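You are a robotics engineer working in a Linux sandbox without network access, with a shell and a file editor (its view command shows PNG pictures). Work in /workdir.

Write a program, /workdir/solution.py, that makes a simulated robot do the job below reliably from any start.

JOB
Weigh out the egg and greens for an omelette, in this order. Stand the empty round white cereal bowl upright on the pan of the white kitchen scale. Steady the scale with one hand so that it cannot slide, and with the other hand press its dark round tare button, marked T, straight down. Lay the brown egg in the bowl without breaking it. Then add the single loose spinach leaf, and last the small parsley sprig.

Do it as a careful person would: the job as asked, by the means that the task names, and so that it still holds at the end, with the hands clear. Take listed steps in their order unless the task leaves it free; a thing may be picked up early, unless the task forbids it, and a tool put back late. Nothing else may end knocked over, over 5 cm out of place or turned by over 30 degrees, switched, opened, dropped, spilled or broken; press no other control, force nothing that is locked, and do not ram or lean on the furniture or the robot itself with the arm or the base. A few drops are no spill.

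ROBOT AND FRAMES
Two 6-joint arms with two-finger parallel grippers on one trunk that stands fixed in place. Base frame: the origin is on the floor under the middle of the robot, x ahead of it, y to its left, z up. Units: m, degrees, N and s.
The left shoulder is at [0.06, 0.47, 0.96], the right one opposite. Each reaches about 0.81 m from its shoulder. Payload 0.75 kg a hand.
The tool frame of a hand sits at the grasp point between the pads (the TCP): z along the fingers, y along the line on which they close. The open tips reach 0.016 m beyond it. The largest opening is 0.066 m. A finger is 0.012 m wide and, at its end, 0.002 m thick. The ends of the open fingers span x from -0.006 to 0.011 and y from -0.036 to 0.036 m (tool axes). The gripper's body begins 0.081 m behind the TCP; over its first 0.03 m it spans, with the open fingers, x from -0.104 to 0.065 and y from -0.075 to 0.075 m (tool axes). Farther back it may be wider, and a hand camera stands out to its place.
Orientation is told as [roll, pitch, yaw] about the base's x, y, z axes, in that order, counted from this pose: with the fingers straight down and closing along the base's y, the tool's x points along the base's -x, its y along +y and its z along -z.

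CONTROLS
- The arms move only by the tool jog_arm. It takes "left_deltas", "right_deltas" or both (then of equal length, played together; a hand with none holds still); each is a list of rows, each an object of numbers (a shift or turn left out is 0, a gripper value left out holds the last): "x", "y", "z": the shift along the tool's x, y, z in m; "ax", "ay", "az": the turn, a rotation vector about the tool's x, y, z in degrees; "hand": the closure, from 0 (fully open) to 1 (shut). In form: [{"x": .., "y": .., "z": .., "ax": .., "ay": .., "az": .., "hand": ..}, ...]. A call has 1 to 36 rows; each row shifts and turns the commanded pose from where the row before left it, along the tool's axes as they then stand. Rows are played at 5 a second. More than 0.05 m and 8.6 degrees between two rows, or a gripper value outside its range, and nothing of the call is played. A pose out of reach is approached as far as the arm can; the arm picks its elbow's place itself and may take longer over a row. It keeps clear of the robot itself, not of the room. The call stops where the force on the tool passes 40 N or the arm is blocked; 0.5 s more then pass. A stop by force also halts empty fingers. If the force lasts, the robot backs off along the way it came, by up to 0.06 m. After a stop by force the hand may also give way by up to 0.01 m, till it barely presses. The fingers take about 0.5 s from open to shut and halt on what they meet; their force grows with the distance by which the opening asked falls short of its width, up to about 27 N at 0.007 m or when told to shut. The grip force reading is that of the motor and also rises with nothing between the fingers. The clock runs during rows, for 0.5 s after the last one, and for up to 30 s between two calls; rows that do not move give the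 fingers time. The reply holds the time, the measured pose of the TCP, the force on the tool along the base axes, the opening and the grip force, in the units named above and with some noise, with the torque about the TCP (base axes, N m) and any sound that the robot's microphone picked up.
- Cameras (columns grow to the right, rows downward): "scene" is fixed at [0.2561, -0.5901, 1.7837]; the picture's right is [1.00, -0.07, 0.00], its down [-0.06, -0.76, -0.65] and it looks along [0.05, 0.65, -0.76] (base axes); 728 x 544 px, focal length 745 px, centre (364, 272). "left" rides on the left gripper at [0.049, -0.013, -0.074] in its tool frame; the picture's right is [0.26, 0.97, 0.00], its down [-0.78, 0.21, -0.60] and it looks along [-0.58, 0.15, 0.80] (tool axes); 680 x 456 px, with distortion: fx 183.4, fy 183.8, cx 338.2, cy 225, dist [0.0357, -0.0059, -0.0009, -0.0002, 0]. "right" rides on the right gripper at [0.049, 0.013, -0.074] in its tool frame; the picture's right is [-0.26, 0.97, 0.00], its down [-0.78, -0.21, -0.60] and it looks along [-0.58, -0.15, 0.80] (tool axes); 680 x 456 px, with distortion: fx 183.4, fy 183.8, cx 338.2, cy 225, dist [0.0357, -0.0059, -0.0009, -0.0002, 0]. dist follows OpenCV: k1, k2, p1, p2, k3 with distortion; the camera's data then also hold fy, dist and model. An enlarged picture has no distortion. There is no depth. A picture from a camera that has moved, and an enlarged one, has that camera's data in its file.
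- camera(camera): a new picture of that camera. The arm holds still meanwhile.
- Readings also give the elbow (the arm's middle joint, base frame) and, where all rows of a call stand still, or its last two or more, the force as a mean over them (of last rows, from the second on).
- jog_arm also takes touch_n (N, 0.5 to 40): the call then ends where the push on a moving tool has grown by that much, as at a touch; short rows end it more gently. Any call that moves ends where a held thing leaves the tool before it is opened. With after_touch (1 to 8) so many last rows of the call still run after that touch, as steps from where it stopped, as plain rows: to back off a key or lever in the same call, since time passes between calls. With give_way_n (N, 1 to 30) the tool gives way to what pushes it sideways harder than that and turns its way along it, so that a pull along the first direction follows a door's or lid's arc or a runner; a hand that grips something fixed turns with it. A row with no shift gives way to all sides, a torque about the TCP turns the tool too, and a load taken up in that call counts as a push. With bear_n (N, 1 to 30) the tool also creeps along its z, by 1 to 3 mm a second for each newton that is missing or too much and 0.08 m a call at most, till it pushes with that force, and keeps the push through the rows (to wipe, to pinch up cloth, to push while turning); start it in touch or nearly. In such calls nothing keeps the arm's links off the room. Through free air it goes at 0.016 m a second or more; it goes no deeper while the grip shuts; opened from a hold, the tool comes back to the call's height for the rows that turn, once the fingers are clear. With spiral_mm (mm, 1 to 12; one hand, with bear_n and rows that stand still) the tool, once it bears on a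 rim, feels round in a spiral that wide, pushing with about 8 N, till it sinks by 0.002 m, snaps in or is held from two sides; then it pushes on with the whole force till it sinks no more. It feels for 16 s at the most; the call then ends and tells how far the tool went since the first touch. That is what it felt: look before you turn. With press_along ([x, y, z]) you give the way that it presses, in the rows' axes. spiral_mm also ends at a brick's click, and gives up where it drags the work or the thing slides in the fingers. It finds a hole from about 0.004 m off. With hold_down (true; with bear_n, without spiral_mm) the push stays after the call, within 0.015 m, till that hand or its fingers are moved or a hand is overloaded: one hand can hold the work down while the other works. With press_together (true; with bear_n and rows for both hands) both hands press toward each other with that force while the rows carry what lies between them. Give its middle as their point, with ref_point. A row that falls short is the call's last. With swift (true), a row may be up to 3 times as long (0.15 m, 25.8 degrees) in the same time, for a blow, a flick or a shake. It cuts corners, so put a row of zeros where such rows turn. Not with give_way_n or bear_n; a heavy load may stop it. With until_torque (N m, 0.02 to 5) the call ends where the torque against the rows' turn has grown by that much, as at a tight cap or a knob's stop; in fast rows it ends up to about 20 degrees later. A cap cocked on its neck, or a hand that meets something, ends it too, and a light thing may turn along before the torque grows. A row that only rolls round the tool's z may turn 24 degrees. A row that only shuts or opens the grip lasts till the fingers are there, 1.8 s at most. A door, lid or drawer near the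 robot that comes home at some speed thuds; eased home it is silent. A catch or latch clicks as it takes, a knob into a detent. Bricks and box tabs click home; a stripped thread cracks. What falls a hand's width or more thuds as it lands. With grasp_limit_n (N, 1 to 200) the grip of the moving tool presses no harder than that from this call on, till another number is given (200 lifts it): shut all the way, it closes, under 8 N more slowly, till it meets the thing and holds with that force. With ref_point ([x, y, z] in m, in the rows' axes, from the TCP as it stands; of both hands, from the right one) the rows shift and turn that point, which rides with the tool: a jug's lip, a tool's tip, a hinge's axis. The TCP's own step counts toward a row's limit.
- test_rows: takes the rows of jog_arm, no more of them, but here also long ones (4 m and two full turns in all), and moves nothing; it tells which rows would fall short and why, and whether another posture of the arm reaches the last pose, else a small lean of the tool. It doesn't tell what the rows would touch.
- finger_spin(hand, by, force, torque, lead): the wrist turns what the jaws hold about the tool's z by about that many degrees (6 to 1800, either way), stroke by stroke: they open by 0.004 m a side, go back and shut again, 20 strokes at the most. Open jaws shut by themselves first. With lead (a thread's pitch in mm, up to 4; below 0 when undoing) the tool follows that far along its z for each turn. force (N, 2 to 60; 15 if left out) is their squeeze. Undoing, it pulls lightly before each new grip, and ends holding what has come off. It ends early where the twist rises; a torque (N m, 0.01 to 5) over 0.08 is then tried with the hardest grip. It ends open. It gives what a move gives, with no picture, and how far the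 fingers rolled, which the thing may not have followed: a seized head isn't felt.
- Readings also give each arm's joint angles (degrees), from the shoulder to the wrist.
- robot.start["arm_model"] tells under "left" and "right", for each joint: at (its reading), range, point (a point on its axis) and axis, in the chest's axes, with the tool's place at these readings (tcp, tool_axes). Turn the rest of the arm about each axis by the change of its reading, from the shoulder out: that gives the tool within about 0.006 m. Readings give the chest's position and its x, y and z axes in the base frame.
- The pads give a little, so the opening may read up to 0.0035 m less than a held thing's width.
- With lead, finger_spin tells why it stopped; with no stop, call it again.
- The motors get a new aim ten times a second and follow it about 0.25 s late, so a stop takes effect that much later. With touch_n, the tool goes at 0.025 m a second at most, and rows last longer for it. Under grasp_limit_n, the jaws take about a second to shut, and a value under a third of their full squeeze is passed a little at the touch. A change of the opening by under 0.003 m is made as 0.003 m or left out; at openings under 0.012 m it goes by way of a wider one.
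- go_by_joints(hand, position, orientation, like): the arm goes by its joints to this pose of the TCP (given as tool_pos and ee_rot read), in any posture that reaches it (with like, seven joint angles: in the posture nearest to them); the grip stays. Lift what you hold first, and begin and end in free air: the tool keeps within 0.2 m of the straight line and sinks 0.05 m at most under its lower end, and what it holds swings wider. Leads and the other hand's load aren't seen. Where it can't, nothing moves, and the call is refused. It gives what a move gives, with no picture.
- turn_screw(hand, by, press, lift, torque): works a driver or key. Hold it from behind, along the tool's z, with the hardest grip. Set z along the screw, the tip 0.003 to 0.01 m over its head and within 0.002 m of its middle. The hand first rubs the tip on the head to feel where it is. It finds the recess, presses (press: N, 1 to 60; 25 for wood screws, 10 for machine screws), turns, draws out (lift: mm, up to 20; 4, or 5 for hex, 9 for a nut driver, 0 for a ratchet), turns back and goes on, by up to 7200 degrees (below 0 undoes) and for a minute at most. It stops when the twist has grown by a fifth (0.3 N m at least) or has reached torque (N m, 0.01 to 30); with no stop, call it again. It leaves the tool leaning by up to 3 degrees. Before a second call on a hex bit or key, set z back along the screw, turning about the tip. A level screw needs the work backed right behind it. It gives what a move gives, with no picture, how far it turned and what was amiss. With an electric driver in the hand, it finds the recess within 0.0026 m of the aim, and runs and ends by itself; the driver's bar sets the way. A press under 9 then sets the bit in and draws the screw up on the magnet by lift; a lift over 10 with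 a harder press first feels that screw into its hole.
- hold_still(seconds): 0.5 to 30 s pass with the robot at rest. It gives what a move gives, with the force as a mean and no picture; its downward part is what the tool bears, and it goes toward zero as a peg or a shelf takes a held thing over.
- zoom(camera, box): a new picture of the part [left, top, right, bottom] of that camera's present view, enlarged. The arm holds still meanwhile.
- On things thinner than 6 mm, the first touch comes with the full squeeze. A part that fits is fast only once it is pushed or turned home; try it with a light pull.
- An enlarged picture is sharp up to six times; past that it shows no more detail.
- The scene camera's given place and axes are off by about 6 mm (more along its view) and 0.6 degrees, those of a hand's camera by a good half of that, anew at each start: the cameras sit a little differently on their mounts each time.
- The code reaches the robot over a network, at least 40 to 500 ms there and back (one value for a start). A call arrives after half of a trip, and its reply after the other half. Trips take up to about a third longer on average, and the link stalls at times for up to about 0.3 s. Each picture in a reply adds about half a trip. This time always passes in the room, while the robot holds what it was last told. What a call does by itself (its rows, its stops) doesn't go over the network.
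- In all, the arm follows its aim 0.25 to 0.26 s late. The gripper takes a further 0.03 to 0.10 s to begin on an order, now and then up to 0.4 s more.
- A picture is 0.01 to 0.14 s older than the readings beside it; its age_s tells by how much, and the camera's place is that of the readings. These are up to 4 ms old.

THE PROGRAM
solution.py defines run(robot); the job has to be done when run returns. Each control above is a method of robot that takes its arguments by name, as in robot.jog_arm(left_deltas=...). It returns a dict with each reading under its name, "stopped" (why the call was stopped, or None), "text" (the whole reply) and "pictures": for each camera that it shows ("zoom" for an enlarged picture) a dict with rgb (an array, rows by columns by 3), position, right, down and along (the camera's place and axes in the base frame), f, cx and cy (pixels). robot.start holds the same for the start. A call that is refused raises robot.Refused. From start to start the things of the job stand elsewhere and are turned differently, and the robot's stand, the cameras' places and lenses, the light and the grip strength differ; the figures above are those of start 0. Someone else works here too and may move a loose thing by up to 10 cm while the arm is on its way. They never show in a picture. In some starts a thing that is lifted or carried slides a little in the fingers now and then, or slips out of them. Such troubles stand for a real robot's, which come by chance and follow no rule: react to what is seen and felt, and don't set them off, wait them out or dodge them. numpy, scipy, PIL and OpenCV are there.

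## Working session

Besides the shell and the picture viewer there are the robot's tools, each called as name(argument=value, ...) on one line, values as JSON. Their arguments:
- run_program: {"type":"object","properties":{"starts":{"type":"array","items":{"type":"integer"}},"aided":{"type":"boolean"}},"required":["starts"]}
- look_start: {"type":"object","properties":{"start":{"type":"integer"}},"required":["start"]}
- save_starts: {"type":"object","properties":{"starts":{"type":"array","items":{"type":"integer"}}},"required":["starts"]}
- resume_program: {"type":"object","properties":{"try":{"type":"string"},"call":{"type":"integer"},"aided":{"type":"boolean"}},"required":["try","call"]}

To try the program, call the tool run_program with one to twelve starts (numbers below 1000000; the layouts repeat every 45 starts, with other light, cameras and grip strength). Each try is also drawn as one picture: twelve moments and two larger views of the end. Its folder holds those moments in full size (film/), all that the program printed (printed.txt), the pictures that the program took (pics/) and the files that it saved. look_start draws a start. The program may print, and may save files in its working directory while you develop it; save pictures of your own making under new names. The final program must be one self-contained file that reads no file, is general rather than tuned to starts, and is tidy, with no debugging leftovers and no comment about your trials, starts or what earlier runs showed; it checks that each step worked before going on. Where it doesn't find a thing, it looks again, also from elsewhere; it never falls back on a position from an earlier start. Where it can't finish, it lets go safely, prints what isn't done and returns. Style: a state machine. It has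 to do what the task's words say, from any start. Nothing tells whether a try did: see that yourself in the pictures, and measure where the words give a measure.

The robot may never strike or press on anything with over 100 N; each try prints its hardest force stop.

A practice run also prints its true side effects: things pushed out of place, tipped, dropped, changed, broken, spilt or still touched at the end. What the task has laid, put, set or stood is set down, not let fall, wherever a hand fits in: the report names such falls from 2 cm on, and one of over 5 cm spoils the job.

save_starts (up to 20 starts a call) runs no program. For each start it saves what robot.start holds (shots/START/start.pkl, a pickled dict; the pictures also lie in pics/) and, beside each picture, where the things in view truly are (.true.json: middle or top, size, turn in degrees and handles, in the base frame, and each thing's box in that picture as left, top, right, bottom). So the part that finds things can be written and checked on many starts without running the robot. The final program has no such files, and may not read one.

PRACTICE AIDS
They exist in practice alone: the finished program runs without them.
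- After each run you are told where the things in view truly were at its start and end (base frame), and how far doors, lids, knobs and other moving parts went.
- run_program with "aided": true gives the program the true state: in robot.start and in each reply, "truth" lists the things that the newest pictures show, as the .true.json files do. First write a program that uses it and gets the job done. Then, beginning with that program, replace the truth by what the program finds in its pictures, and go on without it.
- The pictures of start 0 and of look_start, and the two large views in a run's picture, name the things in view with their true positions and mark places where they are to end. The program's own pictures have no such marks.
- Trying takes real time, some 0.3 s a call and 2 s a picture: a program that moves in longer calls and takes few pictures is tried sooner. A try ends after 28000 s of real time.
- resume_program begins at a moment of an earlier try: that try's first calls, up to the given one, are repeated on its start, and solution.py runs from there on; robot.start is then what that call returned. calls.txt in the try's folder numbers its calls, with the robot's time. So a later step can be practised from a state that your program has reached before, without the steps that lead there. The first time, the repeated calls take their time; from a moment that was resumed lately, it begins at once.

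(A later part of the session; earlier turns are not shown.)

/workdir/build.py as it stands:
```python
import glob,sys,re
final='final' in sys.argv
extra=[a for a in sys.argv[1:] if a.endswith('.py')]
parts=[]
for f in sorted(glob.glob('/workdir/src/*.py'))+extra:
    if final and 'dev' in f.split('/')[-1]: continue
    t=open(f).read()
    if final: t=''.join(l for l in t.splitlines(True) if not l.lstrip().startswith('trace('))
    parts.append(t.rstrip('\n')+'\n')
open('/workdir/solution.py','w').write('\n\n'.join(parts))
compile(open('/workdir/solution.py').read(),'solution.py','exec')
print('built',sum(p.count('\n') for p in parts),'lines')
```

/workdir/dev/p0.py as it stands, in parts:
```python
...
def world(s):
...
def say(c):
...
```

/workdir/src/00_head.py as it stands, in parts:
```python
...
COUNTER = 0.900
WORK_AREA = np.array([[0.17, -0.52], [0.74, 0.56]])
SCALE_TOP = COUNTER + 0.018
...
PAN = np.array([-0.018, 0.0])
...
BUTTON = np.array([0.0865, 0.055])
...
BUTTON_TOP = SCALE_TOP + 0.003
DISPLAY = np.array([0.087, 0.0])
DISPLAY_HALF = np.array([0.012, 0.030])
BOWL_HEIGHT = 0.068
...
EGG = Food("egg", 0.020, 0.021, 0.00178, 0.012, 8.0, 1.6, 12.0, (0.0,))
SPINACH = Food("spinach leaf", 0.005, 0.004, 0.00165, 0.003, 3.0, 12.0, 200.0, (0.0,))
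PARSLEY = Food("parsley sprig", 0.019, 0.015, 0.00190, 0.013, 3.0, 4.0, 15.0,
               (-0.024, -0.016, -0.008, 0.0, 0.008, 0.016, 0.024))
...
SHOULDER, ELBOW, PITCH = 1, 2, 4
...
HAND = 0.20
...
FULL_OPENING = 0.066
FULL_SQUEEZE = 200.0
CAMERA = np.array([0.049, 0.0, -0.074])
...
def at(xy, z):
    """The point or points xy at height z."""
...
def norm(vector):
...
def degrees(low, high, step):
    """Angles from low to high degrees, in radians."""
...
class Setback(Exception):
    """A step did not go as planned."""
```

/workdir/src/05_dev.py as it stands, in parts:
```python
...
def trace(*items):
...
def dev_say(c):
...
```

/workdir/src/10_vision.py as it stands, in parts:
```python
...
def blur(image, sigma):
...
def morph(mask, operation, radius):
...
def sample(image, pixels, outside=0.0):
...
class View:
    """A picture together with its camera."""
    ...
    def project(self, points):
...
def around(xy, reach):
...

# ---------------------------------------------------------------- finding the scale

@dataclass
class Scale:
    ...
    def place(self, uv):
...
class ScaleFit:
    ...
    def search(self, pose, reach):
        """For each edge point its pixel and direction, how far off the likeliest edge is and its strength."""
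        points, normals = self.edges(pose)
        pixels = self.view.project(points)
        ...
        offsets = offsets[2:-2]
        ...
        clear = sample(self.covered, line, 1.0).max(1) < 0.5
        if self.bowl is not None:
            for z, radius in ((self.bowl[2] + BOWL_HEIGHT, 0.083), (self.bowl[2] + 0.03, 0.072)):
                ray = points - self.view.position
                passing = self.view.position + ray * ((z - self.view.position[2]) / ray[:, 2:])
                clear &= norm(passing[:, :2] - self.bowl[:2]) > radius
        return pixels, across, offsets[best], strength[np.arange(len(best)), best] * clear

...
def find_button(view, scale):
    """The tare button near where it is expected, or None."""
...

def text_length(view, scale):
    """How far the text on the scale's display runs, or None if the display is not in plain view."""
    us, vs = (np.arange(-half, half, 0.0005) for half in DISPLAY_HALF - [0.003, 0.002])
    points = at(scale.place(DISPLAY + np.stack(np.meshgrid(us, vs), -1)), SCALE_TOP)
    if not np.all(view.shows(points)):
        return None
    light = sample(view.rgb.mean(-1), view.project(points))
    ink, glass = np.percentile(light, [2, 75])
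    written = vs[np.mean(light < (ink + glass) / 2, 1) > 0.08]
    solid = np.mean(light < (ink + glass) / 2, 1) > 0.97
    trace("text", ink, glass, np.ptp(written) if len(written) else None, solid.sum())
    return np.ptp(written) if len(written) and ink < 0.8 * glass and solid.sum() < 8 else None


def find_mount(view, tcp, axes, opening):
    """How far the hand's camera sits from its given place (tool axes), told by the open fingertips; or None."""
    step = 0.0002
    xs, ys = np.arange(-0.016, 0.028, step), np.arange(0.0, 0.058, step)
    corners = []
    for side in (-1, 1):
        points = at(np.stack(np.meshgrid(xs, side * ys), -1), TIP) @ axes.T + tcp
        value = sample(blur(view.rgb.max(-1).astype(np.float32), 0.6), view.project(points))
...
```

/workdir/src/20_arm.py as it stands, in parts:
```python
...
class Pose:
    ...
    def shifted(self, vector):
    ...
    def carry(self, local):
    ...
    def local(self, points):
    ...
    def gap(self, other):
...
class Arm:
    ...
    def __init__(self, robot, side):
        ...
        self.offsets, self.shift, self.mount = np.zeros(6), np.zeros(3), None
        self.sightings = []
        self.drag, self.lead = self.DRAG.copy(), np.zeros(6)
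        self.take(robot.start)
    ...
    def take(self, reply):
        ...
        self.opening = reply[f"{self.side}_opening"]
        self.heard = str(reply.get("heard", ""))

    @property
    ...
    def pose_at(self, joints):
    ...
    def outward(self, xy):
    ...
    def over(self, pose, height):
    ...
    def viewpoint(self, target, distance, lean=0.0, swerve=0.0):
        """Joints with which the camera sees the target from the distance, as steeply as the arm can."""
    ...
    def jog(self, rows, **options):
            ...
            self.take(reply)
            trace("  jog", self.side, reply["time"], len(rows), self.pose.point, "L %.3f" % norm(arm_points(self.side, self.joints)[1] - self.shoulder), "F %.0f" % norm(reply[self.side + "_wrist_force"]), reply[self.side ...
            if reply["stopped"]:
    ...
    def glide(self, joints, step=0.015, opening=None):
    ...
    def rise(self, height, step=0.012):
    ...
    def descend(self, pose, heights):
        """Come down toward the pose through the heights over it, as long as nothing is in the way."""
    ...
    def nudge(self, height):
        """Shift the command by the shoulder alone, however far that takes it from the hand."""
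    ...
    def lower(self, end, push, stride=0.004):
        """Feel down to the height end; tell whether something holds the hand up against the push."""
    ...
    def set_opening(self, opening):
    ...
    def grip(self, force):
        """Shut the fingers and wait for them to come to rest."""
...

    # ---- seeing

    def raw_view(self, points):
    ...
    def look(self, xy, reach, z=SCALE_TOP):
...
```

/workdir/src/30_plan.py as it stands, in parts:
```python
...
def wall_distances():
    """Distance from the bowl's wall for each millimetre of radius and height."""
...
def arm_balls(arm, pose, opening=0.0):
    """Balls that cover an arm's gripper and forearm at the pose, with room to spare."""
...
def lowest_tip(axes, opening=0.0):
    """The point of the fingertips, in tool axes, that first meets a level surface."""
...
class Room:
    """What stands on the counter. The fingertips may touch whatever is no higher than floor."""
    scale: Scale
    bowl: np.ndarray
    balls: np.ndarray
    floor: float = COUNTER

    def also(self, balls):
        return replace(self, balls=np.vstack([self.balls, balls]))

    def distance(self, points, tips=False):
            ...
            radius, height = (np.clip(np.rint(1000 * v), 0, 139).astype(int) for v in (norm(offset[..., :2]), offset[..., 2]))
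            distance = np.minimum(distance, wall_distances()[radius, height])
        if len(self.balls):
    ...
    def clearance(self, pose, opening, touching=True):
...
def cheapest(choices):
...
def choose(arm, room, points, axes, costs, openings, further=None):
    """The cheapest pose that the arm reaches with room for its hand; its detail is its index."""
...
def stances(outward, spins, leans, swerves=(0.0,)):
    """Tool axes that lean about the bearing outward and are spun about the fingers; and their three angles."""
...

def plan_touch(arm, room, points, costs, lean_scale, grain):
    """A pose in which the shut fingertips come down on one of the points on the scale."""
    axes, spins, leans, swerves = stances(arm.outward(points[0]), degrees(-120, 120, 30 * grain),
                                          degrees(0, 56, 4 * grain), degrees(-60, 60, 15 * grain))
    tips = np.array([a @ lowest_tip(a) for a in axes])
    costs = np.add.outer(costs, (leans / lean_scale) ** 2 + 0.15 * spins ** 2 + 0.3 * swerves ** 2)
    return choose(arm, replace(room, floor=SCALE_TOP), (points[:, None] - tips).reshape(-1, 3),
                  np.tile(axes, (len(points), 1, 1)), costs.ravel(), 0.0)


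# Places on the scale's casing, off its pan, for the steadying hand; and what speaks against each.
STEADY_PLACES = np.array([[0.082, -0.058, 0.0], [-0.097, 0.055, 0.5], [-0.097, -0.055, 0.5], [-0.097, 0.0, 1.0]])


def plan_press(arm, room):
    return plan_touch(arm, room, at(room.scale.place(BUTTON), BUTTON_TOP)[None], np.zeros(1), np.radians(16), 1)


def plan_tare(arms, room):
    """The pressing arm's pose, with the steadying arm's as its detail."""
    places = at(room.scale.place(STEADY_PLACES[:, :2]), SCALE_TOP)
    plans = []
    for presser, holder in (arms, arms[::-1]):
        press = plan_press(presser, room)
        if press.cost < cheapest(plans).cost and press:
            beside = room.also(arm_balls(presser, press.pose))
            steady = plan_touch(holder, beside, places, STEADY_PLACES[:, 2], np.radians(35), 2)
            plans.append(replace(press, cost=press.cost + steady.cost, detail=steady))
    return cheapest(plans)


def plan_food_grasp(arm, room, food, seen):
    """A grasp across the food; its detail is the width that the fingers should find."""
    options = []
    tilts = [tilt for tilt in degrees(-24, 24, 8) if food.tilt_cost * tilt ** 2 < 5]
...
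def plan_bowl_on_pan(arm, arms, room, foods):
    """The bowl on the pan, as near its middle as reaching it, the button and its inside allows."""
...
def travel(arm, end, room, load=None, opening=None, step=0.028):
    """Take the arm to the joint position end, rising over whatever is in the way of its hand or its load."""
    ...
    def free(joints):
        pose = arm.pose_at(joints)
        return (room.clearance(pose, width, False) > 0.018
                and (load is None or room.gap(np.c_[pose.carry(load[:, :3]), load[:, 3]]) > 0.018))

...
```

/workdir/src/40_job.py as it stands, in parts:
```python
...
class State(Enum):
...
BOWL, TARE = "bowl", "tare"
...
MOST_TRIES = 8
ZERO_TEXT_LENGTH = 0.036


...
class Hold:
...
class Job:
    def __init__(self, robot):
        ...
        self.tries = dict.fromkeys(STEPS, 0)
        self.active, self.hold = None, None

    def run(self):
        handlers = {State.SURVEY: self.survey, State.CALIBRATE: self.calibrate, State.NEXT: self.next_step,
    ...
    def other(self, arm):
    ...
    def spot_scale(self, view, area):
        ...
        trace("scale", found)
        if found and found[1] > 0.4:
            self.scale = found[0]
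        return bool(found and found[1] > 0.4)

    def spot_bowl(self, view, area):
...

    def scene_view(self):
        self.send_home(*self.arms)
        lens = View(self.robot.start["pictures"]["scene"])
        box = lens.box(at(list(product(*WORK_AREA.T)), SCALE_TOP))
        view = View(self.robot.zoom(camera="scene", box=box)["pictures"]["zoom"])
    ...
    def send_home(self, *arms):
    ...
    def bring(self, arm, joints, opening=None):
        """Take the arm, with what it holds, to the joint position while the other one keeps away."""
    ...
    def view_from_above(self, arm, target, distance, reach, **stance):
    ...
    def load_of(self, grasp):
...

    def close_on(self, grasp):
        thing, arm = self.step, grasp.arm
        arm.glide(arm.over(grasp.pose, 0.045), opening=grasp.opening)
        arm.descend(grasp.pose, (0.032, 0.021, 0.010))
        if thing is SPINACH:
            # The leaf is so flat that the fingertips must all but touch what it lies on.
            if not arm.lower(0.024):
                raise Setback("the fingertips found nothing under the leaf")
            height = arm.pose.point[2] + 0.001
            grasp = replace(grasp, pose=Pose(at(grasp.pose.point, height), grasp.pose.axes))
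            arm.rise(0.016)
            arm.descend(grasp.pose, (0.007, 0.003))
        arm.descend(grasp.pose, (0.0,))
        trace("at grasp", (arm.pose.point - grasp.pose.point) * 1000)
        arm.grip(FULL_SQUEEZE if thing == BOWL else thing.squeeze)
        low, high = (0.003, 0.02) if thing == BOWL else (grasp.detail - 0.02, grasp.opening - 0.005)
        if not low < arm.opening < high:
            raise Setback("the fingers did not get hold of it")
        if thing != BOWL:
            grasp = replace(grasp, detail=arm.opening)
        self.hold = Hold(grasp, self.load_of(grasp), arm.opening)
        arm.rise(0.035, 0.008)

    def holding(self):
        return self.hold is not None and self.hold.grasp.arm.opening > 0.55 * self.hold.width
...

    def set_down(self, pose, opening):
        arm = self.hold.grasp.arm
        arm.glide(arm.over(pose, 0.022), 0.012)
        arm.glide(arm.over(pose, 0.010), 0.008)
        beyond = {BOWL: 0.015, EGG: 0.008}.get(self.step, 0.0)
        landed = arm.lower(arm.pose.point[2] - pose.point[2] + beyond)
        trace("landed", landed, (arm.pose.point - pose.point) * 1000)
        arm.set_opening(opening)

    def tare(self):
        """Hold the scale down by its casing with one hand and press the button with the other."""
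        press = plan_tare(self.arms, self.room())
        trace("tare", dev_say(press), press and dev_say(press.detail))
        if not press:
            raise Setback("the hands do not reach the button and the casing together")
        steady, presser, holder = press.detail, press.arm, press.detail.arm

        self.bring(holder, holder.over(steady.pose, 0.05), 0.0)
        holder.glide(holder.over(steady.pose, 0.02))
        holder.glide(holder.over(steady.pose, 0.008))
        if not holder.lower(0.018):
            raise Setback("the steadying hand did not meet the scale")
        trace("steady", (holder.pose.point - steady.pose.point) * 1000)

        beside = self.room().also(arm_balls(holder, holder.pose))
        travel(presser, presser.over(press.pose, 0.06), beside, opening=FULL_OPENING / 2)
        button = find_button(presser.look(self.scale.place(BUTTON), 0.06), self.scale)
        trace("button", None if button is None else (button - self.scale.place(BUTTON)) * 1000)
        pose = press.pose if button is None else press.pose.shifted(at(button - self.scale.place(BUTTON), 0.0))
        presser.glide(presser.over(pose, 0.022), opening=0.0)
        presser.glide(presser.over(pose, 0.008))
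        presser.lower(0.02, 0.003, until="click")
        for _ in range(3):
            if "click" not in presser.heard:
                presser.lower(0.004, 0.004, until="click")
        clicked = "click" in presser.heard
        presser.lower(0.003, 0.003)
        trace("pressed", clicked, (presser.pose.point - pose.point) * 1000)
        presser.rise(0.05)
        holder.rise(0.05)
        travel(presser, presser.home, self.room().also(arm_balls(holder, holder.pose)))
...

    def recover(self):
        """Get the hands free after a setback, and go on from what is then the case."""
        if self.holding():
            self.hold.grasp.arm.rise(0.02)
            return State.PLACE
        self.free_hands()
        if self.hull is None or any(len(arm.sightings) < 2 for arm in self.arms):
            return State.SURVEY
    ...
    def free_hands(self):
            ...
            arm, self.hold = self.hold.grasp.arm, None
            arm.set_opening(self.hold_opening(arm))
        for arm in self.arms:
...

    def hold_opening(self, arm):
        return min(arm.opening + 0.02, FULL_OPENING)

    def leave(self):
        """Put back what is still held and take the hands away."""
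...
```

```bash
cd /workdir
python3 - <<'EOF'
p='/workdir/src/10_vision.py'; t=open(p).read()
a=t.index('def text_length'); b=t.index('def find_mount')
t=t[:a]+'''def text_length(view, scale):
    """How far the text on the scale's display runs, or None if the whole display is not in view."""
    step = 0.0005
    us, vs = (np.arange(-half, half, step) for half in DISPLAY_HALF + 0.009)
    pixels = view.project(at(scale.place(DISPLAY + np.stack(np.meshgrid(us, vs), -1)), SCALE_TOP))
    red, green = (blur(np.log(sample(view.rgb[..., k].astype(np.float32), pixels) + 8), 1.0) for k in (0, 1))
    tint = green - red - np.percentile((green - red)[green > np.percentile(green, 70)], 30)
    labels, count = ndimage.label(morph(tint > 0.06, cv2.MORPH_OPEN, 1))
    if not count:
        return None
    outline = cv2.convexHull(np.argwhere(labels.T == 1 + np.argmax(np.bincount(labels.ravel())[1:])).astype(np.int32))
    glass = cv2.fillConvexPoly(np.zeros(labels.shape, np.uint8), outline, 1) > 0
    share = glass.sum() * step ** 2 / np.prod(2 * DISPLAY_HALF)
    glass = morph(glass, cv2.MORPH_ERODE, 2)
    ink = glass & (green < np.median(green[glass]) - 0.35) if 0.82 < share < 1.3 else np.zeros_like(glass)
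    written = vs[ink.sum(1) > 1]
    trace("text", share, np.ptp(written) if len(written) else None)
    return np.ptp(written) if len(written) else None


'''+t[b:]
t=t.replace('''        if self.bowl is not None:
            for z, radius in ((self.bowl[2] + BOWL_HEIGHT, 0.083), (self.bowl[2] + 0.03, 0.072)):
                ray = points - self.view.position
                passing = self.view.position + ray * ((z - self.view.position[2]) / ray[:, 2:])
                clear &= norm(passing[:, :2] - self.bowl[:2]) > radius
''','''        if self.bowl is not None:
            clear &= ~behind_bowl(self.view.position, points, self.bowl)
''')
t=t.replace('''# ---------------------------------------------------------------- finding the scale
''','''def behind_bowl(eye, points, bowl):
    """Which of the points the bowl may hide from the eye."""
    rays = points - eye
    return np.any([norm((eye + rays * (bowl[2] + height - eye[2]) / rays[:, 2:] - bowl)[:, :2]) < radius
                   for height, radius in ((BOWL_HEIGHT, 0.083), (0.03, 0.072))], 0)


# ---------------------------------------------------------------- finding the scale
''')
open(p,'w').write(t)
EOF
cat dev/lib.py; cat > dev/t1.py <<'EOF'
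exec(open('/workdir/dev/lib.py').read())
import re,pickle
def loadview(f):
    v=View.__new__(View); v.__dict__.update(pickle.load(open(f+'.pkl','rb'))); v.rgb=cv2.imread(f+'.jpg')[...,::-1].copy(); return v
def scale_of(d):
    l=[l for l in open(d+'/log.txt') if l.startswith('scale (')][0]
    n=re.findall(r'-?\d+\.\d+',l); return Scale(np.array([float(n[0]),float(n[1])]),float(n[2]))
if __name__=='__main__':
    for d,vs in [('015_start7',[9]),('014_start5',[9]),('015_start8',[9]),('015_start6',[9]),('015_start4',[9]),('015_start3',[9]),('016_start5',range(5,14))]:
        d='/workdir/runs/'+d
        for k in vs: print(d[-10:],k,text_length(loadview(d+'/v%03d'%k),scale_of(d)))
EOF
python3 dev/t1.py
```

```text
import glob,pickle,json,sys,time
for _f in sorted(glob.glob('/workdir/src/*.py')): exec(compile(open(_f).read(),_f,'exec'))
np.set_printoptions(suppress=True,linewidth=200,precision=2)
def shot(s):
    d=pickle.load(open(f'/workdir/shots/{s}/start.pkl','rb'));T={}
    for c in('left','right','scene'):
        for t in json.load(open(f'/workdir/shots/{s}/pics/000_{c}.true.json'))['things']: T[t['name']]=t
    return d,T
015_start7 9 None
014_start5 9 0.029000000000000026
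015_start8 9 0.029000000000000026
015_start6 9 None
015_start4 9 0.029000000000000026
015_start3 9 None
016_start5 5 0.04750000000000004
016_start5 6 0.04150000000000004
016_start5 7 0.029000000000000026
016_start5 8 0.029000000000000026
016_start5 9 None
016_start5 10 None
016_start5 11 None
016_start5 12 None
016_start5 13 None
```

```bash
cd /workdir && python3 - <<'EOF'
p='/workdir/src/20_arm.py'; t=open(p).read()
t=t.replace('''        self.heard = str(reply.get("heard", ""))
''','''        self.clicks += "click" in str(reply.get("heard", ""))
''').replace('''        self.sightings = []
        self.drag''','''        self.sightings, self.clicks = [], 0
        self.drag''').replace('self.opening, self.heard, "STOP','self.opening, reply.get("heard") or "", "STOP')
t=t.replace('''    # ---- seeing
''','''    def scrape_shut(self, force):
        """Shut fingers whose tips rest on something, easing off them until they slide and at last lift."""
        height, sliding = self.pose.point[2], False
        self.nudge(self.push + 0.6 * self.drag[SHOULDER] * self.distance(self.pose.point))
        self.jog([{"hand": 1.0}], grasp_limit_n=force)
        for _ in range(30):
            opening = self.opening
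            if sliding:
                self.jog([{}])
            elif self.pose.point[2] < height + 0.0005:
                self.nudge(0.002)
            else:
                break
            sliding = opening - self.opening > 0.0005

    # ---- seeing
''')
open(p,'w').write(t)

p='/workdir/src/30_plan.py'; t=open(p).read()
t=t.replace('''    """What stands on the counter. The fingertips may touch whatever is no higher than floor."""''','''    """What stands on the counter.

    The fingertips may touch whatever is no higher than floor. The bowl counts as larger by berth.
    """''')
t=t.replace('''    floor: float = COUNTER

    def also''','''    floor: float = COUNTER
    berth: float = 0.0

    def also''')
t=t.replace("wall_distances()[radius, height])","wall_distances()[radius, height] - self.berth)")
a=t.index('def plan_touch'); b=t.index('def plan_food_grasp')
t=t[:a]+'''def plan_touch(arm, room, points, costs, lean_scale, grain):
    """A pose in which the shut fingertips come down on one of the points on the scale; its detail is that one's index."""
    axes, spins, leans, swerves = stances(arm.outward(points[0]), degrees(-120, 120, 30 * grain),
                                          degrees(0, 56, 4 * grain), degrees(-60, 60, 15 * grain))
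    tips = np.array([a @ lowest_tip(a) for a in axes])
    costs = np.add.outer(costs, (leans / lean_scale) ** 2 + 0.15 * spins ** 2 + 0.3 * swerves ** 2)
    best = choose(arm, replace(room, floor=SCALE_TOP, berth=0.004), (points[:, None] - tips).reshape(-1, 3),
                  np.tile(axes, (len(points), 1, 1)), costs.ravel(), 0.0)
    return replace(best, detail=best.detail // len(axes)) if best else best


# Places on the scale's casing, off its pan, for the steadying hand; and what speaks against each.
STEADY_PLACES = np.array([[0.090, -0.064], [0.072, -0.068], [-0.102, 0.052], [-0.102, -0.052], [-0.102, 0.0]])
STEADY_COSTS = np.array([0.0, 0.3, 3.0, 3.0, 3.5])


def plan_press(arm, room):
    return plan_touch(arm, room, at(room.scale.place(BUTTON), BUTTON_TOP)[None], np.zeros(1), np.radians(16), 1)


def plan_tare(arms, room, steady_costs):
    """The pressing arm's pose, with the steadying arm's as its detail."""
    places = at(room.scale.place(STEADY_PLACES), SCALE_TOP)
    plans = []
    for presser, holder in (arms, arms[::-1]):
        press = plan_press(presser, room)
        if press.cost < cheapest(plans).cost and press:
            beside = room.also(arm_balls(presser, press.pose))
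            steady = plan_touch(holder, beside, places, steady_costs, np.radians(35), 2)
            plans.append(replace(press, cost=press.cost + steady.cost, detail=steady))
    return cheapest(plans)


'''+t[b:]
t=t.replace('''        return (room.clearance(pose, width, False) > 0.018
                and (load is None or room.gap(np.c_[pose.carry(load[:, :3]), load[:, 3]]) > 0.018))''','''        return (room.clearance(pose, width, False) > 0.024
                and (load is None or room.gap(np.c_[pose.carry(load[:, :3]), load[:, 3]]) > 0.02))''')
open(p,'w').write(t)

p='/workdir/src/40_job.py'; t=open(p).read()
a=t.index('    def close_on'); b=t.index('    def holding')
t=t[:a]+'''    def close_on(self, grasp):
        thing, arm = self.step, grasp.arm
        arm.glide(arm.over(grasp.pose, 0.045), opening=grasp.opening)
        arm.descend(grasp.pose, (0.032, 0.021, 0.010))
        if thing is SPINACH:
            # The leaf is so flat that the fingertips must slide over what it lies on.
            if not arm.lower(grasp.pose.point[2] - 0.025, 0.006):
                raise Setback("the fingertips found nothing under the leaf")
            trace("at grasp", (arm.pose.point - grasp.pose.point) * 1000)
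            arm.scrape_shut(thing.squeeze)
        else:
            arm.descend(grasp.pose, (0.0,))
            trace("at grasp", (arm.pose.point - grasp.pose.point) * 1000)
            arm.grip(FULL_SQUEEZE if thing == BOWL else thing.squeeze)
        low, high = (0.003, 0.02) if thing == BOWL else (grasp.detail - 0.02, grasp.opening - 0.005)
        if not low < arm.opening < high:
            raise Setback("the fingers did not get hold of it")
        if thing != BOWL:
            grasp = replace(grasp, detail=arm.opening)
        self.hold = Hold(grasp, self.load_of(grasp), arm.opening)
        arm.rise(0.035, 0.008)

'''+t[b:]
a=t.index('    def set_down'); b=t.index('    def recover')
t=t[:a]+'''    def set_down(self, pose, opening):
        arm = self.hold.grasp.arm
        arm.glide(arm.over(pose, 0.022), 0.012)
        arm.glide(arm.over(pose, 0.010), 0.008)
        beyond = {BOWL: 0.02, EGG: 0.012}.get(self.step, 0.0)
        arm.lower(pose.point[2] - beyond, 0.005)
        trace("landed", arm.push, (arm.pose.point - pose.point) * 1000)
        arm.set_opening(opening)

    def tare(self):
        """Hold the scale down by its casing with one hand and press the button with the other."""
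        press = plan_tare(self.arms, self.room(), self.steady_costs)
        trace("tare", dev_say(press), press and dev_say(press.detail))
        if not press:
            raise Setback("the hands do not reach the button and the casing together")
        steady, presser, holder = press.detail, press.arm, press.detail.arm
        # Should this fail, another place on the casing is tried next.
        self.steady_costs[steady.detail] += 2.0
        self.steady(steady)
        clicked = self.press(press, self.room().also(arm_balls(holder, holder.pose)))
        holder.rise(0.09)
        travel(presser, presser.home, self.room().also(arm_balls(holder, holder.pose)))
        if not clicked:
            raise Setback("the button did not click")
        lengths = (text_length(view, self.scale) for view in self.display_views())
        if next(filter(None, lengths), 0.0) > ZERO_TEXT_LENGTH:
            raise Setback("the scale does not show zero")
        self.done.add(TARE)
        return State.NEXT

    def steady(self, touch):
        arm, height = touch.arm, touch.pose.point[2]
        self.bring(arm, arm.over(touch.pose, 0.05), 0.0)
        arm.descend(touch.pose, (0.025, 0.010))
        met = arm.lower(height - 0.025, STEADY_PUSH)
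        trace("steady", (arm.pose.point - touch.pose.point) * 1000)
        if not (met and -0.011 < arm.pose.point[2] - height < 0.009):
            raise Setback("the steadying hand did not come to rest on the scale")

    def press(self, touch, room):
        """Press the button home and let it go; tell whether it clicked."""
        arm, pose, expected = touch.arm, touch.pose, self.scale.place(BUTTON)
        travel(arm, arm.over(pose, 0.06), room, opening=FULL_OPENING / 2)
        button = find_button(arm.look(expected, 0.06), self.scale)
        trace("button", None if button is None else (button - expected) * 1000)
        if button is not None:
            pose = pose.shifted(at(button - expected, 0.0))
        clicks = arm.clicks
        arm.glide(arm.over(pose, 0.04), opening=0.0)
        arm.descend(pose, (0.022, 0.008))
        while arm.clicks == clicks and arm.push < BUTTON_PUSH and arm.pose.point[2] > pose.point[2] - 0.014:
            arm.nudge(-0.003)
        arm.nudge(-0.003)
        trace("pressed", arm.clicks > clicks, arm.push, (arm.pose.point - pose.point) * 1000)
        arm.rise(0.08)
        return arm.clicks > clicks

    def display_views(self):
        """Views in which the bowl does not hide the scale's display."""
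        corners = at(self.scale.place(DISPLAY + DISPLAY_HALF * list(product((-1, 1), repeat=2))), SCALE_TOP)
        middle = corners.mean(0)
        if not np.any(behind_bowl(View(self.robot.start["pictures"]["scene"]).position, corners, self.bowl)):
            yield self.scene_view(around(middle, 0.06))
        for arm in sorted(self.arms, key=lambda arm: arm.distance(middle)):
            for distance, swerve in product((0.24, 0.32), degrees(-40, 40, 20)[[2, 1, 3, 0, 4]]):
                joints = arm.viewpoint(middle, distance, swerve=swerve)
                if not np.any(behind_bowl(arm.pose_at(joints).carry(CAMERA), corners, self.bowl)):
                    yield self.view_from_above(arm, middle, distance, 0.07, swerve=swerve)
                    break

'''+t[b:]
t=t.replace('''    def scene_view(self):
        self.send_home(*self.arms)
        lens = View(self.robot.start["pictures"]["scene"])
        box = lens.box(at(list(product(*WORK_AREA.T)), SCALE_TOP))''','''    def scene_view(self, area=WORK_AREA):
        self.send_home(*self.arms)
        lens = View(self.robot.start["pictures"]["scene"])
        box = lens.box(at(list(product(*area.T)), SCALE_TOP))''')
t=t.replace('''ZERO_TEXT_LENGTH = 0.036
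''','''ZERO_TEXT_LENGTH = 0.033
# How far a hand's command goes on past what it touches: the soft joints make about 1 N of each millimetre.
STEADY_PUSH = 0.009
BUTTON_PUSH = 0.022
''')
t=t.replace('''        self.active, self.hold = None, None
''','''        self.active, self.hold = None, None
        self.steady_costs = STEADY_COSTS.copy()
''')
t=t.replace('''        if found and found[1] > 0.4:
            self.scale = found[0]
        return bool(found and found[1] > 0.4)
''','''        if not found or found[1] < 0.4:
            return False
        if self.hull is None or np.max(norm(found[0].corners() - self.scale.corners())) > 0.015:
            self.scale = found[0]
        return True
''')
t=t.replace('''        if self.holding():
            self.hold.grasp.arm.rise(0.02)
            return State.PLACE
''','''        if self.holding():
            self.hold.grasp.arm.rise(0.02)
        if self.holding():
            return State.PLACE
''')
t=t.replace('''            arm.set_opening(self.hold_opening(arm))''','''            arm.set_opening(min(arm.opening + 0.02, FULL_OPENING))''')
t=t.replace('''    def hold_opening(self, arm):
        return min(arm.opening + 0.02, FULL_OPENING)

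''','')
open(p,'w').write(t)
p='/workdir/src/00_head.py'; t=open(p).read()
t=t.replace('0.003, 3.0, 12.0, 200.0','0.003, 7.0, 12.0, 200.0').replace('0.013, 3.0, 4.0, 15.0','0.013, 7.0, 4.0, 15.0')
open(p,'w').write(t)
EOF
python3 build.py; cat dev/p0.py
cat > dev/p3.py <<'EOF'
exec(open('/workdir/dev/p0.py').read())
for s in map(int,sys.argv[1:]) if len(sys.argv)>1 else range(45):
    job=world(s); t0=time.time()
    room=job.room(BOWL)
    b=cheapest([plan_bowl_on_pan(a,job.arms,room,job.foods.values()) for a in job.arms])
    if not b: print(s,'no bowl'); continue
    job.bowl=b.detail
    p=plan_tare(job.arms,job.room(),STEADY_COSTS)
    f=lambda c:'%s c%.1f lean %.0f L %.3f'%(c.arm.side[0],c.cost,np.degrees(np.arccos(min(1,-c.pose.axes[2,2]))),norm(c.pose.point-HAND*c.pose.axes[:,2]-c.arm.shoulder))
    print(s,'off',(job.scale.local(b.detail)-PAN).round(3)*1000,'|',f(p)+' | '+f(p.detail)+' place %d'%p.detail.detail if p else 'NONE', '%.1fs'%(time.time()-t0))
EOF
```

```text
built 1812 lines
exec(open('/workdir/dev/lib.py').read())
TRACE_FILE=''
class R: pass
def world(s):
    d,T=shot(s);r=R();r.start=d
    v=View(d['pictures']['scene'])
    scale=Scale(np.array(T['kitchen scale']['centre'][:2]),np.radians(T['kitchen scale']['yaw']-90))
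    off=scale.xy-find_scale(v,WORK_AREA)[0].xy
    seen={}
    for f in FOODS:
        g=find_food(v,f,WORK_AREA);seen[f]=g.moved(g.xy+off,0,COUNTER)
    return (Arm(r,'left'),Arm(r,'right')),scale,at(T['cereal bowl']['centre'],COUNTER),seen
def say(c):
    if not c: return '   -----      '
    z=c.pose.axes[:,2];L=norm(c.pose.point-HAND*z-c.arm.shoulder)
    return '%s%4.1f %2.0f° .%03.0f'%(c.arm.side[0].upper(),c.cost,np.degrees(np.arccos(-z[2])),L*1000)
```

```bash
cd /workdir && cat > dev/p3.py <<'EOF'
exec(open('/workdir/dev/p0.py').read())
def mkjob(s):
    arms,scale,bowl,seen=world(s)
    job=Job(arms[0].robot); job.scale,job.bowl,job.foods=scale,bowl,seen
    job.hull=ConvexHull([p[:2] for p in [*scale.corners(),bowl,*[f.xy for f in seen.values()]]])
    return job
if __name__=='__main__':
  for s in map(int,sys.argv[1:]) if len(sys.argv)>1 else range(45):
    job=mkjob(s); t0=time.time()
    room=job.room(BOWL)
    b=cheapest([plan_bowl_on_pan(a,job.arms,room,job.foods.values()) for a in job.arms])
    if not b: print(s,'no bowl'); continue
    job.bowl=b.detail
    p=plan_tare(job.arms,job.room(),STEADY_COSTS)
    print(s,'off',((job.scale.local(b.detail)-PAN)*1000).round(),'|',say(p)+' | '+say(p.detail)+' p%d'%p.detail.detail if p else 'NONE', '%.0fs'%(time.time()-t0))
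EOF
python3 dev/p3.py | paste - - | column -t -s$'\t'
```

```text
bash: column: command not found
```

run_program(starts=[9,10,11,13], aided=true)

```text
start 9: the program ran to its end; ended at 272 s after 139 calls; force stops 0; side effects: none; picture: runs/017_start9/film.png
truly, at the start (base frame, m): cereal bowl middle [0.394, 0.254, 0.934], turned -56.0 degrees; kitchen scale pan top [0.518, -0.06, 0.918], turned -90.0 degrees; kitchen scale middle [0.5, -0.06, 0.909], turned -90.0 degrees; kitchen scale tare button middle [0.414, -0.115, 0.919], slid to -0.0 (shut 0.0, open 0.002); egg middle [0.469, -0.254, 0.919], turned -112.0 degrees; spinach leaf middle [0.479, -0.221, 0.904], turned 105.0 degrees; parsley sprig middle [0.324, 0.065, 0.921], turned 107.0 degrees
truly, at the end (base frame, m): cereal bowl middle [0.514, -0.059, 0.952], turned -73.0 degrees; kitchen scale pan top [0.518, -0.06, 0.918], turned -90.0 degrees; kitchen scale middle [0.5, -0.06, 0.909], turned -90.0 degrees; kitchen scale tare button middle [0.414, -0.115, 0.919], slid to -0.0 (shut 0.0, open 0.002); egg middle [0.527, -0.048, 0.945], turned -64.0 degrees; spinach leaf middle [0.523, -0.079, 0.935], turned 18.0 degrees; parsley sprig middle [0.494, -0.041, 0.968], turned -162.0 degrees; china garlic spoon middle [0.635, 0.595, 0.916], turned -59.0 degrees
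truly, parts that move: kitchen scale tare button slides from 0 (shut) to 2 (open) mm: -0 at the start, -0 to 2 on the way, -0 at the end; top right island drawer slides from 0 (shut) to 475 (open) mm: 0 at the start, 0 to 0 on the way, 0 at the end; dial turns from 0 (shut) to 355 (open) degrees: 0 at the start, 0 to 0 on the way, 0 at the end; second right island drawer slides from 0 (shut) to 475 (open) mm: 0 at the start, 0 to 0 on the way, 0 at the end
All done.

start 10: the program ran to its end; ended at 315 s after 176 calls; force stops 0; side effects: none; picture: runs/017_start10/film.png
truly, at the start (base frame, m): cereal bowl middle [0.43, 0.15, 0.934], turned -90.0 degrees; kitchen scale pan top [0.468, -0.06, 0.918], turned -90.0 degrees; kitchen scale middle [0.45, -0.06, 0.909], turned -90.0 degrees; kitchen scale tare button middle [0.364, -0.115, 0.919], slid to -0.0 (shut 0.0, open 0.002); egg middle [0.284, -0.315, 0.919], turned -34.0 degrees; spinach leaf middle [0.276, -0.09, 0.904], turned -111.0 degrees; parsley sprig middle [0.283, 0.164, 0.921], turned 136.0 degrees; top right island drawer middle [0.477, -0.03, 0.779], slid to 0.0 (shut 0.0, open 0.475)
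truly, at the end (base frame, m): cereal bowl middle [0.472, -0.066, 0.952], turned -101.0 degrees; kitchen scale pan top [0.468, -0.06, 0.918], turned -90.0 degrees; kitchen scale middle [0.45, -0.06, 0.909], turned -90.0 degrees; kitchen scale tare button middle [0.364, -0.115, 0.919], slid to -0.0 (shut 0.0, open 0.002); egg middle [0.472, -0.064, 0.945], turned -49.0 degrees; spinach leaf middle [0.482, -0.088, 0.945], turned -166.0 degrees; parsley sprig middle [0.457, -0.099, 0.977], turned -80.0 degrees; square dinner plate middle [0.659, 0.403, 0.914], turned -83.0 degrees
truly, parts that move: kitchen scale tare button slides from 0 (shut) to 2 (open) mm: -0 at the start, -0 to 1.4 on the way, -0 at the end; top right island drawer slides from 0 (shut) to 475 (open) mm: 0 at the start, 0 to 0 on the way, 0 at the end; dial turns from 0 (shut) to 355 (open) degrees: 0 at the start, 0 to 0 on the way, 0 at the end; second right island drawer slides from 0 (shut) to 475 (open) mm: 0 at the start, 0 to 0 on the way, 0 at the end
While adding the spinach leaf: the right arm was stopped.
While adding the parsley sprig: the right arm was stopped.
All done.

start 11: the program ran to its end; ended at 244 s after 147 calls; force stops 0; side effects: none; picture: runs/017_start11/film.png
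truly, at the start (base frame, m): cereal bowl middle [0.48, 0.2, 0.934], turned -90.0 degrees; kitchen scale pan top [0.48, -0.023, 0.918], turned 89.0 degrees; kitchen scale middle [0.498, -0.023, 0.909], turned 89.0 degrees; kitchen scale tare button middle [0.585, 0.03, 0.919], slid to -0.0 (shut 0.0, open 0.002); egg middle [0.517, -0.15, 0.919], turned -132.0 degrees; spinach leaf middle [0.319, -0.173, 0.904], turned -128.0 degrees; parsley sprig middle [0.344, 0.259, 0.921], turned 86.0 degrees
truly, at the end (base frame, m): cereal bowl middle [0.472, -0.043, 0.952], turned -110.0 degrees; kitchen scale pan top [0.48, -0.023, 0.918], turned 89.0 degrees; kitchen scale middle [0.498, -0.023, 0.909], turned 89.0 degrees; kitchen scale tare button middle [0.585, 0.03, 0.919], slid to -0.0 (shut 0.0, open 0.002); egg middle [0.48, -0.041, 0.945], turned -44.0 degrees; spinach leaf middle [0.452, -0.028, 0.937], turned -134.0 degrees; parsley sprig middle [0.463, -0.057, 0.976], turned 72.0 degrees; china garlic spoon middle [0.635, 0.645, 0.916], turned -59.0 degrees
truly, parts that move: kitchen scale tare button slides from 0 (shut) to 2 (open) mm: -0 at the start, -0 to 1.7 on the way, -0 at the end; top right island drawer slides from 0 (shut) to 475 (open) mm: 0 at the start, 0 to 0 on the way, 0 at the end; second right island drawer slides from 0 (shut) to 475 (open) mm: 0 at the start, 0 to 0 on the way, 0 at the end; dial turns from 0 (shut) to 355 (open) degrees: 0 at the start, 0 to 0 on the way, 0 at the end; third right island drawer slides from 0 (shut) to 475 (open) mm: 0 at the start, 0 to 0 on the way, 0 at the end
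All done.

start 13: the program ran to its end; ended at 342 s after 244 calls; force stops 0; side effects: none; picture: runs/017_start13/film.png
truly, at the start (base frame, m): cereal bowl middle [0.45, 0.202, 0.934], turned -7.0 degrees; kitchen scale pan top [0.471, -0.048, 0.918], turned 180.0 degrees; kitchen scale middle [0.471, -0.03, 0.909], turned 180.0 degrees; kitchen scale tare button middle [0.416, 0.056, 0.919], slid to -0.0 (shut 0.0, open 0.002); egg middle [0.299, -0.203, 0.919], turned -22.0 degrees; spinach leaf middle [0.318, -0.077, 0.904], turned -102.0 degrees; parsley sprig middle [0.296, 0.261, 0.921], turned 171.0 degrees; top right island drawer middle [0.477, 0.07, 0.779], slid to 0.0 (shut 0.0, open 0.475)
truly, at the end (base frame, m): cereal bowl middle [0.475, -0.055, 0.952], turned -24.0 degrees; kitchen scale pan top [0.472, -0.048, 0.918], turned -180.0 degrees; kitchen scale middle [0.472, -0.03, 0.909], turned -180.0 degrees; kitchen scale tare button middle [0.416, 0.056, 0.919], slid to -0.0 (shut 0.0, open 0.002); egg middle [0.478, -0.06, 0.945], turned -51.0 degrees; spinach leaf middle [0.365, -0.106, 0.904], turned -149.0 degrees; parsley sprig middle [0.296, 0.261, 0.921], turned 171.0 degrees; square dinner plate middle [0.659, 0.503, 0.914], turned -83.0 degrees
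truly, parts that move: kitchen scale tare button slides from 0 (shut) to 2 (open) mm: -0 at the start, -0 to 1.6 on the way, -0 at the end; top right island drawer slides from 0 (shut) to 475 (open) mm: 0 at the start, 0 to 0 on the way, 0 at the end; dial turns from 0 (shut) to 355 (open) degrees: 0 at the start, 0 to 0 on the way, 0 at the end; second right island drawer slides from 0 (shut) to 475 (open) mm: 0 at the start, 0 to 0 on the way, 0 at the end; third right island drawer slides from 0 (shut) to 475 (open) mm: 0 at the start, 0 to 0 on the way, 0 at the end
While adding the spinach leaf: the right arm was stopped.
While adding the spinach leaf: the right arm was stopped.
While adding the spinach leaf: the right arm was stopped.
While adding the spinach leaf: the right arm was stopped.
While adding the spinach leaf: the right arm was stopped.
While adding the spinach leaf: the right arm was stopped.
While adding the spinach leaf: the right arm was stopped.
While adding the spinach leaf: the right arm was stopped.
Not done: adding the spinach leaf; adding the parsley sprig.
```

```bash
cd /workdir && python3 dev/sum.py 017 | cut -c1-190; python3 dev/leaf.py 017 | cut -c1-250; grep -h "^text\|^pressed\|^steady\|^button" runs/017_start*/log.txt | tr '\n' ' ' | sed 's/steady/\nsteady/g'
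```

```text
## 017_start10 176 315.0 s jog_arm | All done.
    236 PLACE spinach leaf STOP stopped in row 1 (right hand): the held thing left the tool; the commanded pose is now the measured one | [0.481, -0.088, 0.9
    237 PLACE spinach leaf SETBACK the right arm was stopped
    313 PICK parsley sprig STOP stopped in row 6 (right hand): the held thing left the tool; the commanded pose is now the measured one | [0.286, 0.168, 0.92
    314 PICK parsley sprig SETBACK the right arm was stopped
## 017_start11 147 244.1 s zoom | All done.
    290 PLACE parsley sprig MOVED egg [0.48, -0.042, 0.945]->[0.475, -0.036, 0.946] MOVED spinach leaf [0.456, -0.033, 0.945]->[0.451, -0.033, 0.946]
    294 PLACE parsley sprig MOVED egg [0.475, -0.036, 0.946]->[0.478, -0.04, 0.945] MOVED spinach leaf [0.451, -0.033, 0.946]->[0.452, -0.027, 0.937]
## 017_start13 244 342.0 s jog_arm | Not done: adding the spinach leaf; adding the parsley sprig.
    212 PICK spinach leaf STOP stopped in row 4 (right hand): the held thing left the tool; the commanded pose is now the measured one | [0.328, -0.079, 0.9
    213 PICK spinach leaf SETBACK the right arm was stopped
    249 PICK spinach leaf STOP stopped in row 4 (right hand): the held thing left the tool; the commanded pose is now the measured one | [0.337, -0.081, 0.9
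    250 PICK spinach leaf SETBACK the right arm was stopped
    284 PICK spinach leaf STOP stopped in row 3 (right hand): the held thing left the tool; the commanded pose is now the measured one | [0.345, -0.081, 0.9
    285 PICK spinach leaf SETBACK the right arm was stopped
    320 PICK spinach leaf STOP stopped in row 4 (right hand): the held thing left the tool; the commanded pose is now the measured one | [0.354, -0.084, 0.9
    321 PICK spinach leaf SETBACK the right arm was stopped
    357 PICK spinach leaf STOP stopped in row 4 (right hand): the held thing left the tool; the commanded pose is now the measured one | [0.367, -0.085, 0.9
    358 PICK spinach leaf SETBACK the right arm was stopped
    396 PICK spinach leaf STOP stopped in row 4 (right hand): the held thing left the tool; the commanded pose is now the measured one | [0.371, -0.09, 0.90
    397 PICK spinach leaf SETBACK the right arm was stopped
    438 PICK spinach leaf STOP stopped in row 6 (right hand): the held thing left the tool; the commanded pose is now the measured one | [0.364, -0.099, 0.9
    439 PICK spinach leaf SETBACK the right arm was stopped
    478 PICK spinach leaf STOP stopped in row 4 (right hand): the held thing left the tool; the commanded pose is now the measured one | [0.365, -0.106, 0.9
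    479 PICK spinach leaf SETBACK the right arm was stopped
## 017_start9 139 272.2 s jog_arm | All done.
    238 PLACE spinach leaf MOVED spinach leaf [0.527, -0.079, 0.946]->[0.523, -0.078, 0.935]
17_start10 FAIL lean 0 L 0.464 roll -3 23.1/63 20.1/63 16.0/63 15.6/63 15.6/63 15.5/62 G 15.6/63 15.4/39 15.4/39 15.4/39 15.4/39 15.4/39 15.6/39 15.7/39 15.8/39 18.1/39
17_start11 OK   lean 0 L 0.430 roll 4 21.2/63 16.7/63 16.7/63 16.7/63 G 16.6/63 16.6/39 16.6/39 16.7/39 17.1/39 17.1/39 17.4/39
17_start13 FAIL lean 8 L 0.463 roll -16 18.1/63 17.9/62 17.8/62 G 18.0/62 19.4/38
17_start13 FAIL lean 15 L 0.442 roll -22 23.2/63 19.0/63 18.6/63 18.5/63 18.5/63 G 18.7/63 19.2/38
17_start13 FAIL lean 15 L 0.445 roll -22 21.6/63 18.6/63 18.6/63 18.5/63 G 18.7/63 20.9/35
17_start13 FAIL lean 30 L 0.391 roll -11 23.5/66 20.8/66 19.2/66 19.1/66 G 19.3/66 20.2/38
17_start13 FAIL lean 30 L 0.395 roll 31 20.9/66 19.7/66 19.5/66 G 19.7/66 19.8/32 19.9/32 20.0/32 20.1/32
17_start13 FAIL lean 23 L 0.440 roll 52 23.1/66 19.5/66 19.4/66 19.3/66 19.2/66 G 19.5/66 19.7/36 19.7/36 19.7/36 19.8/36
17_start13 FAIL lean 15 L 0.467 roll 58 23.8/66 20.2/66 19.2/66 19.1/66 G 19.3/66 18.9/40 18.9/40 19.3/40 19.3/40 19.4/40 19.5/40 19.5/40 19.8/40
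17_start13 FAIL lean 15 L 0.450 roll 46 21.5/66 19.0/66 18.9/66 G 19.0/66 19.0/39 19.1/39 19.1/39 19.2/39 19.3/39 19.5/39
017_start9 OK   lean 0 L 0.512 roll -72 24.2/63 20.6/63 16.9/63 16.8/63 G 16.8/63 16.8/38 16.8/38 17.0/38 17.2/38 17.4/38

steady [-1.5662 -3.2416 -2.6324] button [-3.2789 -3.4741] pressed True 0.0035 [ 2.3204 -0.2883 -2.7867] text 0.9309 0.0285 
steady [-0.7285  1.5992  3.1828] button [-0.6516 -1.6272] pressed True 0.0103 [-0.2454  1.1302 -0.5515] text 0.9642 0.0290 
steady [ 1.9163 -0.9983 -0.1475] button [0.3793 0.6207] pressed True 0.0039 [-0.3941  2.3624 -0.9106] text 0.9778 0.0290 
steady [-0.049  -0.285  -4.0019] button [-2.1284  0.4591] pressed True 0.0041 [ 1.8151  1.5689 -1.94  ] text 1.0042 0.0290 
```

```bash
cd /workdir && python3 dev/p3.py | paste - -
```

```text
0 off [-0.  0.] | L 5.3 16° .581 | R 2.9 56° .563 p1 2s	1 off [ 3. 11.] | R 3.7 16° .573 | L 2.3 40° .509 p1 1s
2 off [ 5. 10.] | R 2.3  8° .511 | L 1.6 32° .494 p1 3s	3 off [  5. -10.] | R 5.1 16° .572 | L 3.7 24° .476 p3 3s
4 off [9. 6.] | R 2.4 12° .503 | L 1.6 32° .478 p1 3s	5 off [0. 0.] | R 2.8  4° .481 | L 2.6 40° .523 p1 2s
6 off [-0. -0.] | L 4.2 16° .564 | R 3.0 56° .562 p1 2s	7 off [-10.  -5.] | L 3.3 20° .569 | R 1.1 32° .563 p0 5s
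8 off [-0.  0.] | R 2.9  4° .490 | L 2.7 48° .523 p1 2s	9 off [ 6. 10.] | R 2.8 12° .492 | L 2.1 40° .549 p1 3s
10 off [-0.  0.] | R 2.9  4° .490 | L 2.7 48° .523 p1 2s	11 off [-9. -6.] | L 9.0 40° .569 | R 1.7 40° .557 p0 10s
12 off [ 11. -19.] | R 3.6 24° .570 | L 1.1 32° .457 p0 2s	13 off [-10.   6.] | L 4.9  4° .565 | R 4.8 40° .503 p3 2s
14 off [10.  5.] | R 2.4 12° .515 | L 1.6 32° .486 p1 3s	15 off [ 3. 11.] | R 2.7  8° .515 | L 2.2 40° .568 p1 2s
16 off [ 2. 11.] | L 4.4  8° .522 | R 4.0 24° .539 p2 1s	17 off [ 2. 11.] | R 2.5  8° .527 | L 2.1 40° .347 p1 3s
18 off [-0. -0.] | L 3.9  4° .502 | R 3.6 24° .546 p2 2s	19 off [-0.  0.] | R 3.1  4° .456 | L 2.9 48° .563 p1 2s
20 off [-20. -10.] | L15.3 56° .586 | R 1.1 24° .565 p1 11s	21 off [11. -0.] | R 2.9 12° .497 | L 2.2 48° .396 p0 4s
22 off [7. 9.] | R 2.6 12° .497 | L 1.9 40° .481 p1 3s	23 off [-11.  -3.] | R11.5 20° .591 | L 4.6 32° .498 p2 20s
24 off [  5. -10.] | R 2.6  4° .565 | L 2.4 48° .370 p1 2s	25 off [-5. 10.] | L 5.6 16° .571 | R 4.3 32° .559 p3 2s
26 off [ 10. -20.] | R 6.7 24° .570 | L 3.8 24° .554 p3 2s	27 off [  5. -10.] | R 1.7 12° .566 | L 1.1 32° .436 p0 2s
28 off [-0.  0.] | R 2.9  4° .490 | L 2.7 48° .523 p1 2s	29 off [ 7. -9.] | R 3.0  8° .560 | L 2.7 48° .564 p1 1s
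30 off [ 0. -0.] | L 9.7 40° .574 | R 2.8 48° .570 p1 13s	31 off [-10.  -5.] | NONE 4s
32 off [ 0. -0.] | L 6.0 20° .573 | R 4.0 24° .416 p2 3s	33 off [-9.  6.] | L 9.1 36° .573 | R 3.3 56° .568 p1 5s
34 off [-9.  7.] | L 7.3 24° .583 | R 3.2 56° .566 p1 4s	35 off [0. 0.] | L 2.7 12° .571 | R 1.9 40° .445 p1 2s
36 off [8. 7.] | R 4.3 12° .520 | L 3.5 56° .563 p1 2s	37 off [-0.  0.] | R 2.9  4° .506 | L 2.7 48° .503 p1 3s
38 off [-0. -0.] | L 4.0  4° .555 | R 3.7 24° .353 p2 2s	39 off [ 5. 10.] | R 2.8 12° .531 | L 2.1 40° .546 p1 3s
40 off [0. 0.] | L 4.0  4° .553 | R 3.7 24° .439 p2 1s	41 off [-8. -7.] | L 7.6 36° .580 | R 1.0 32° .568 p0 10s
42 off [  5. -10.] | R 2.1 16° .565 | L 1.1 32° .423 p0 2s	43 off [ 6. 10.] | R 2.8 12° .492 | L 2.1 40° .549 p1 3s
44 off [-10.  -4.] | L 7.2 28° .571 | R 3.8 48° .572 p0 4s	
```

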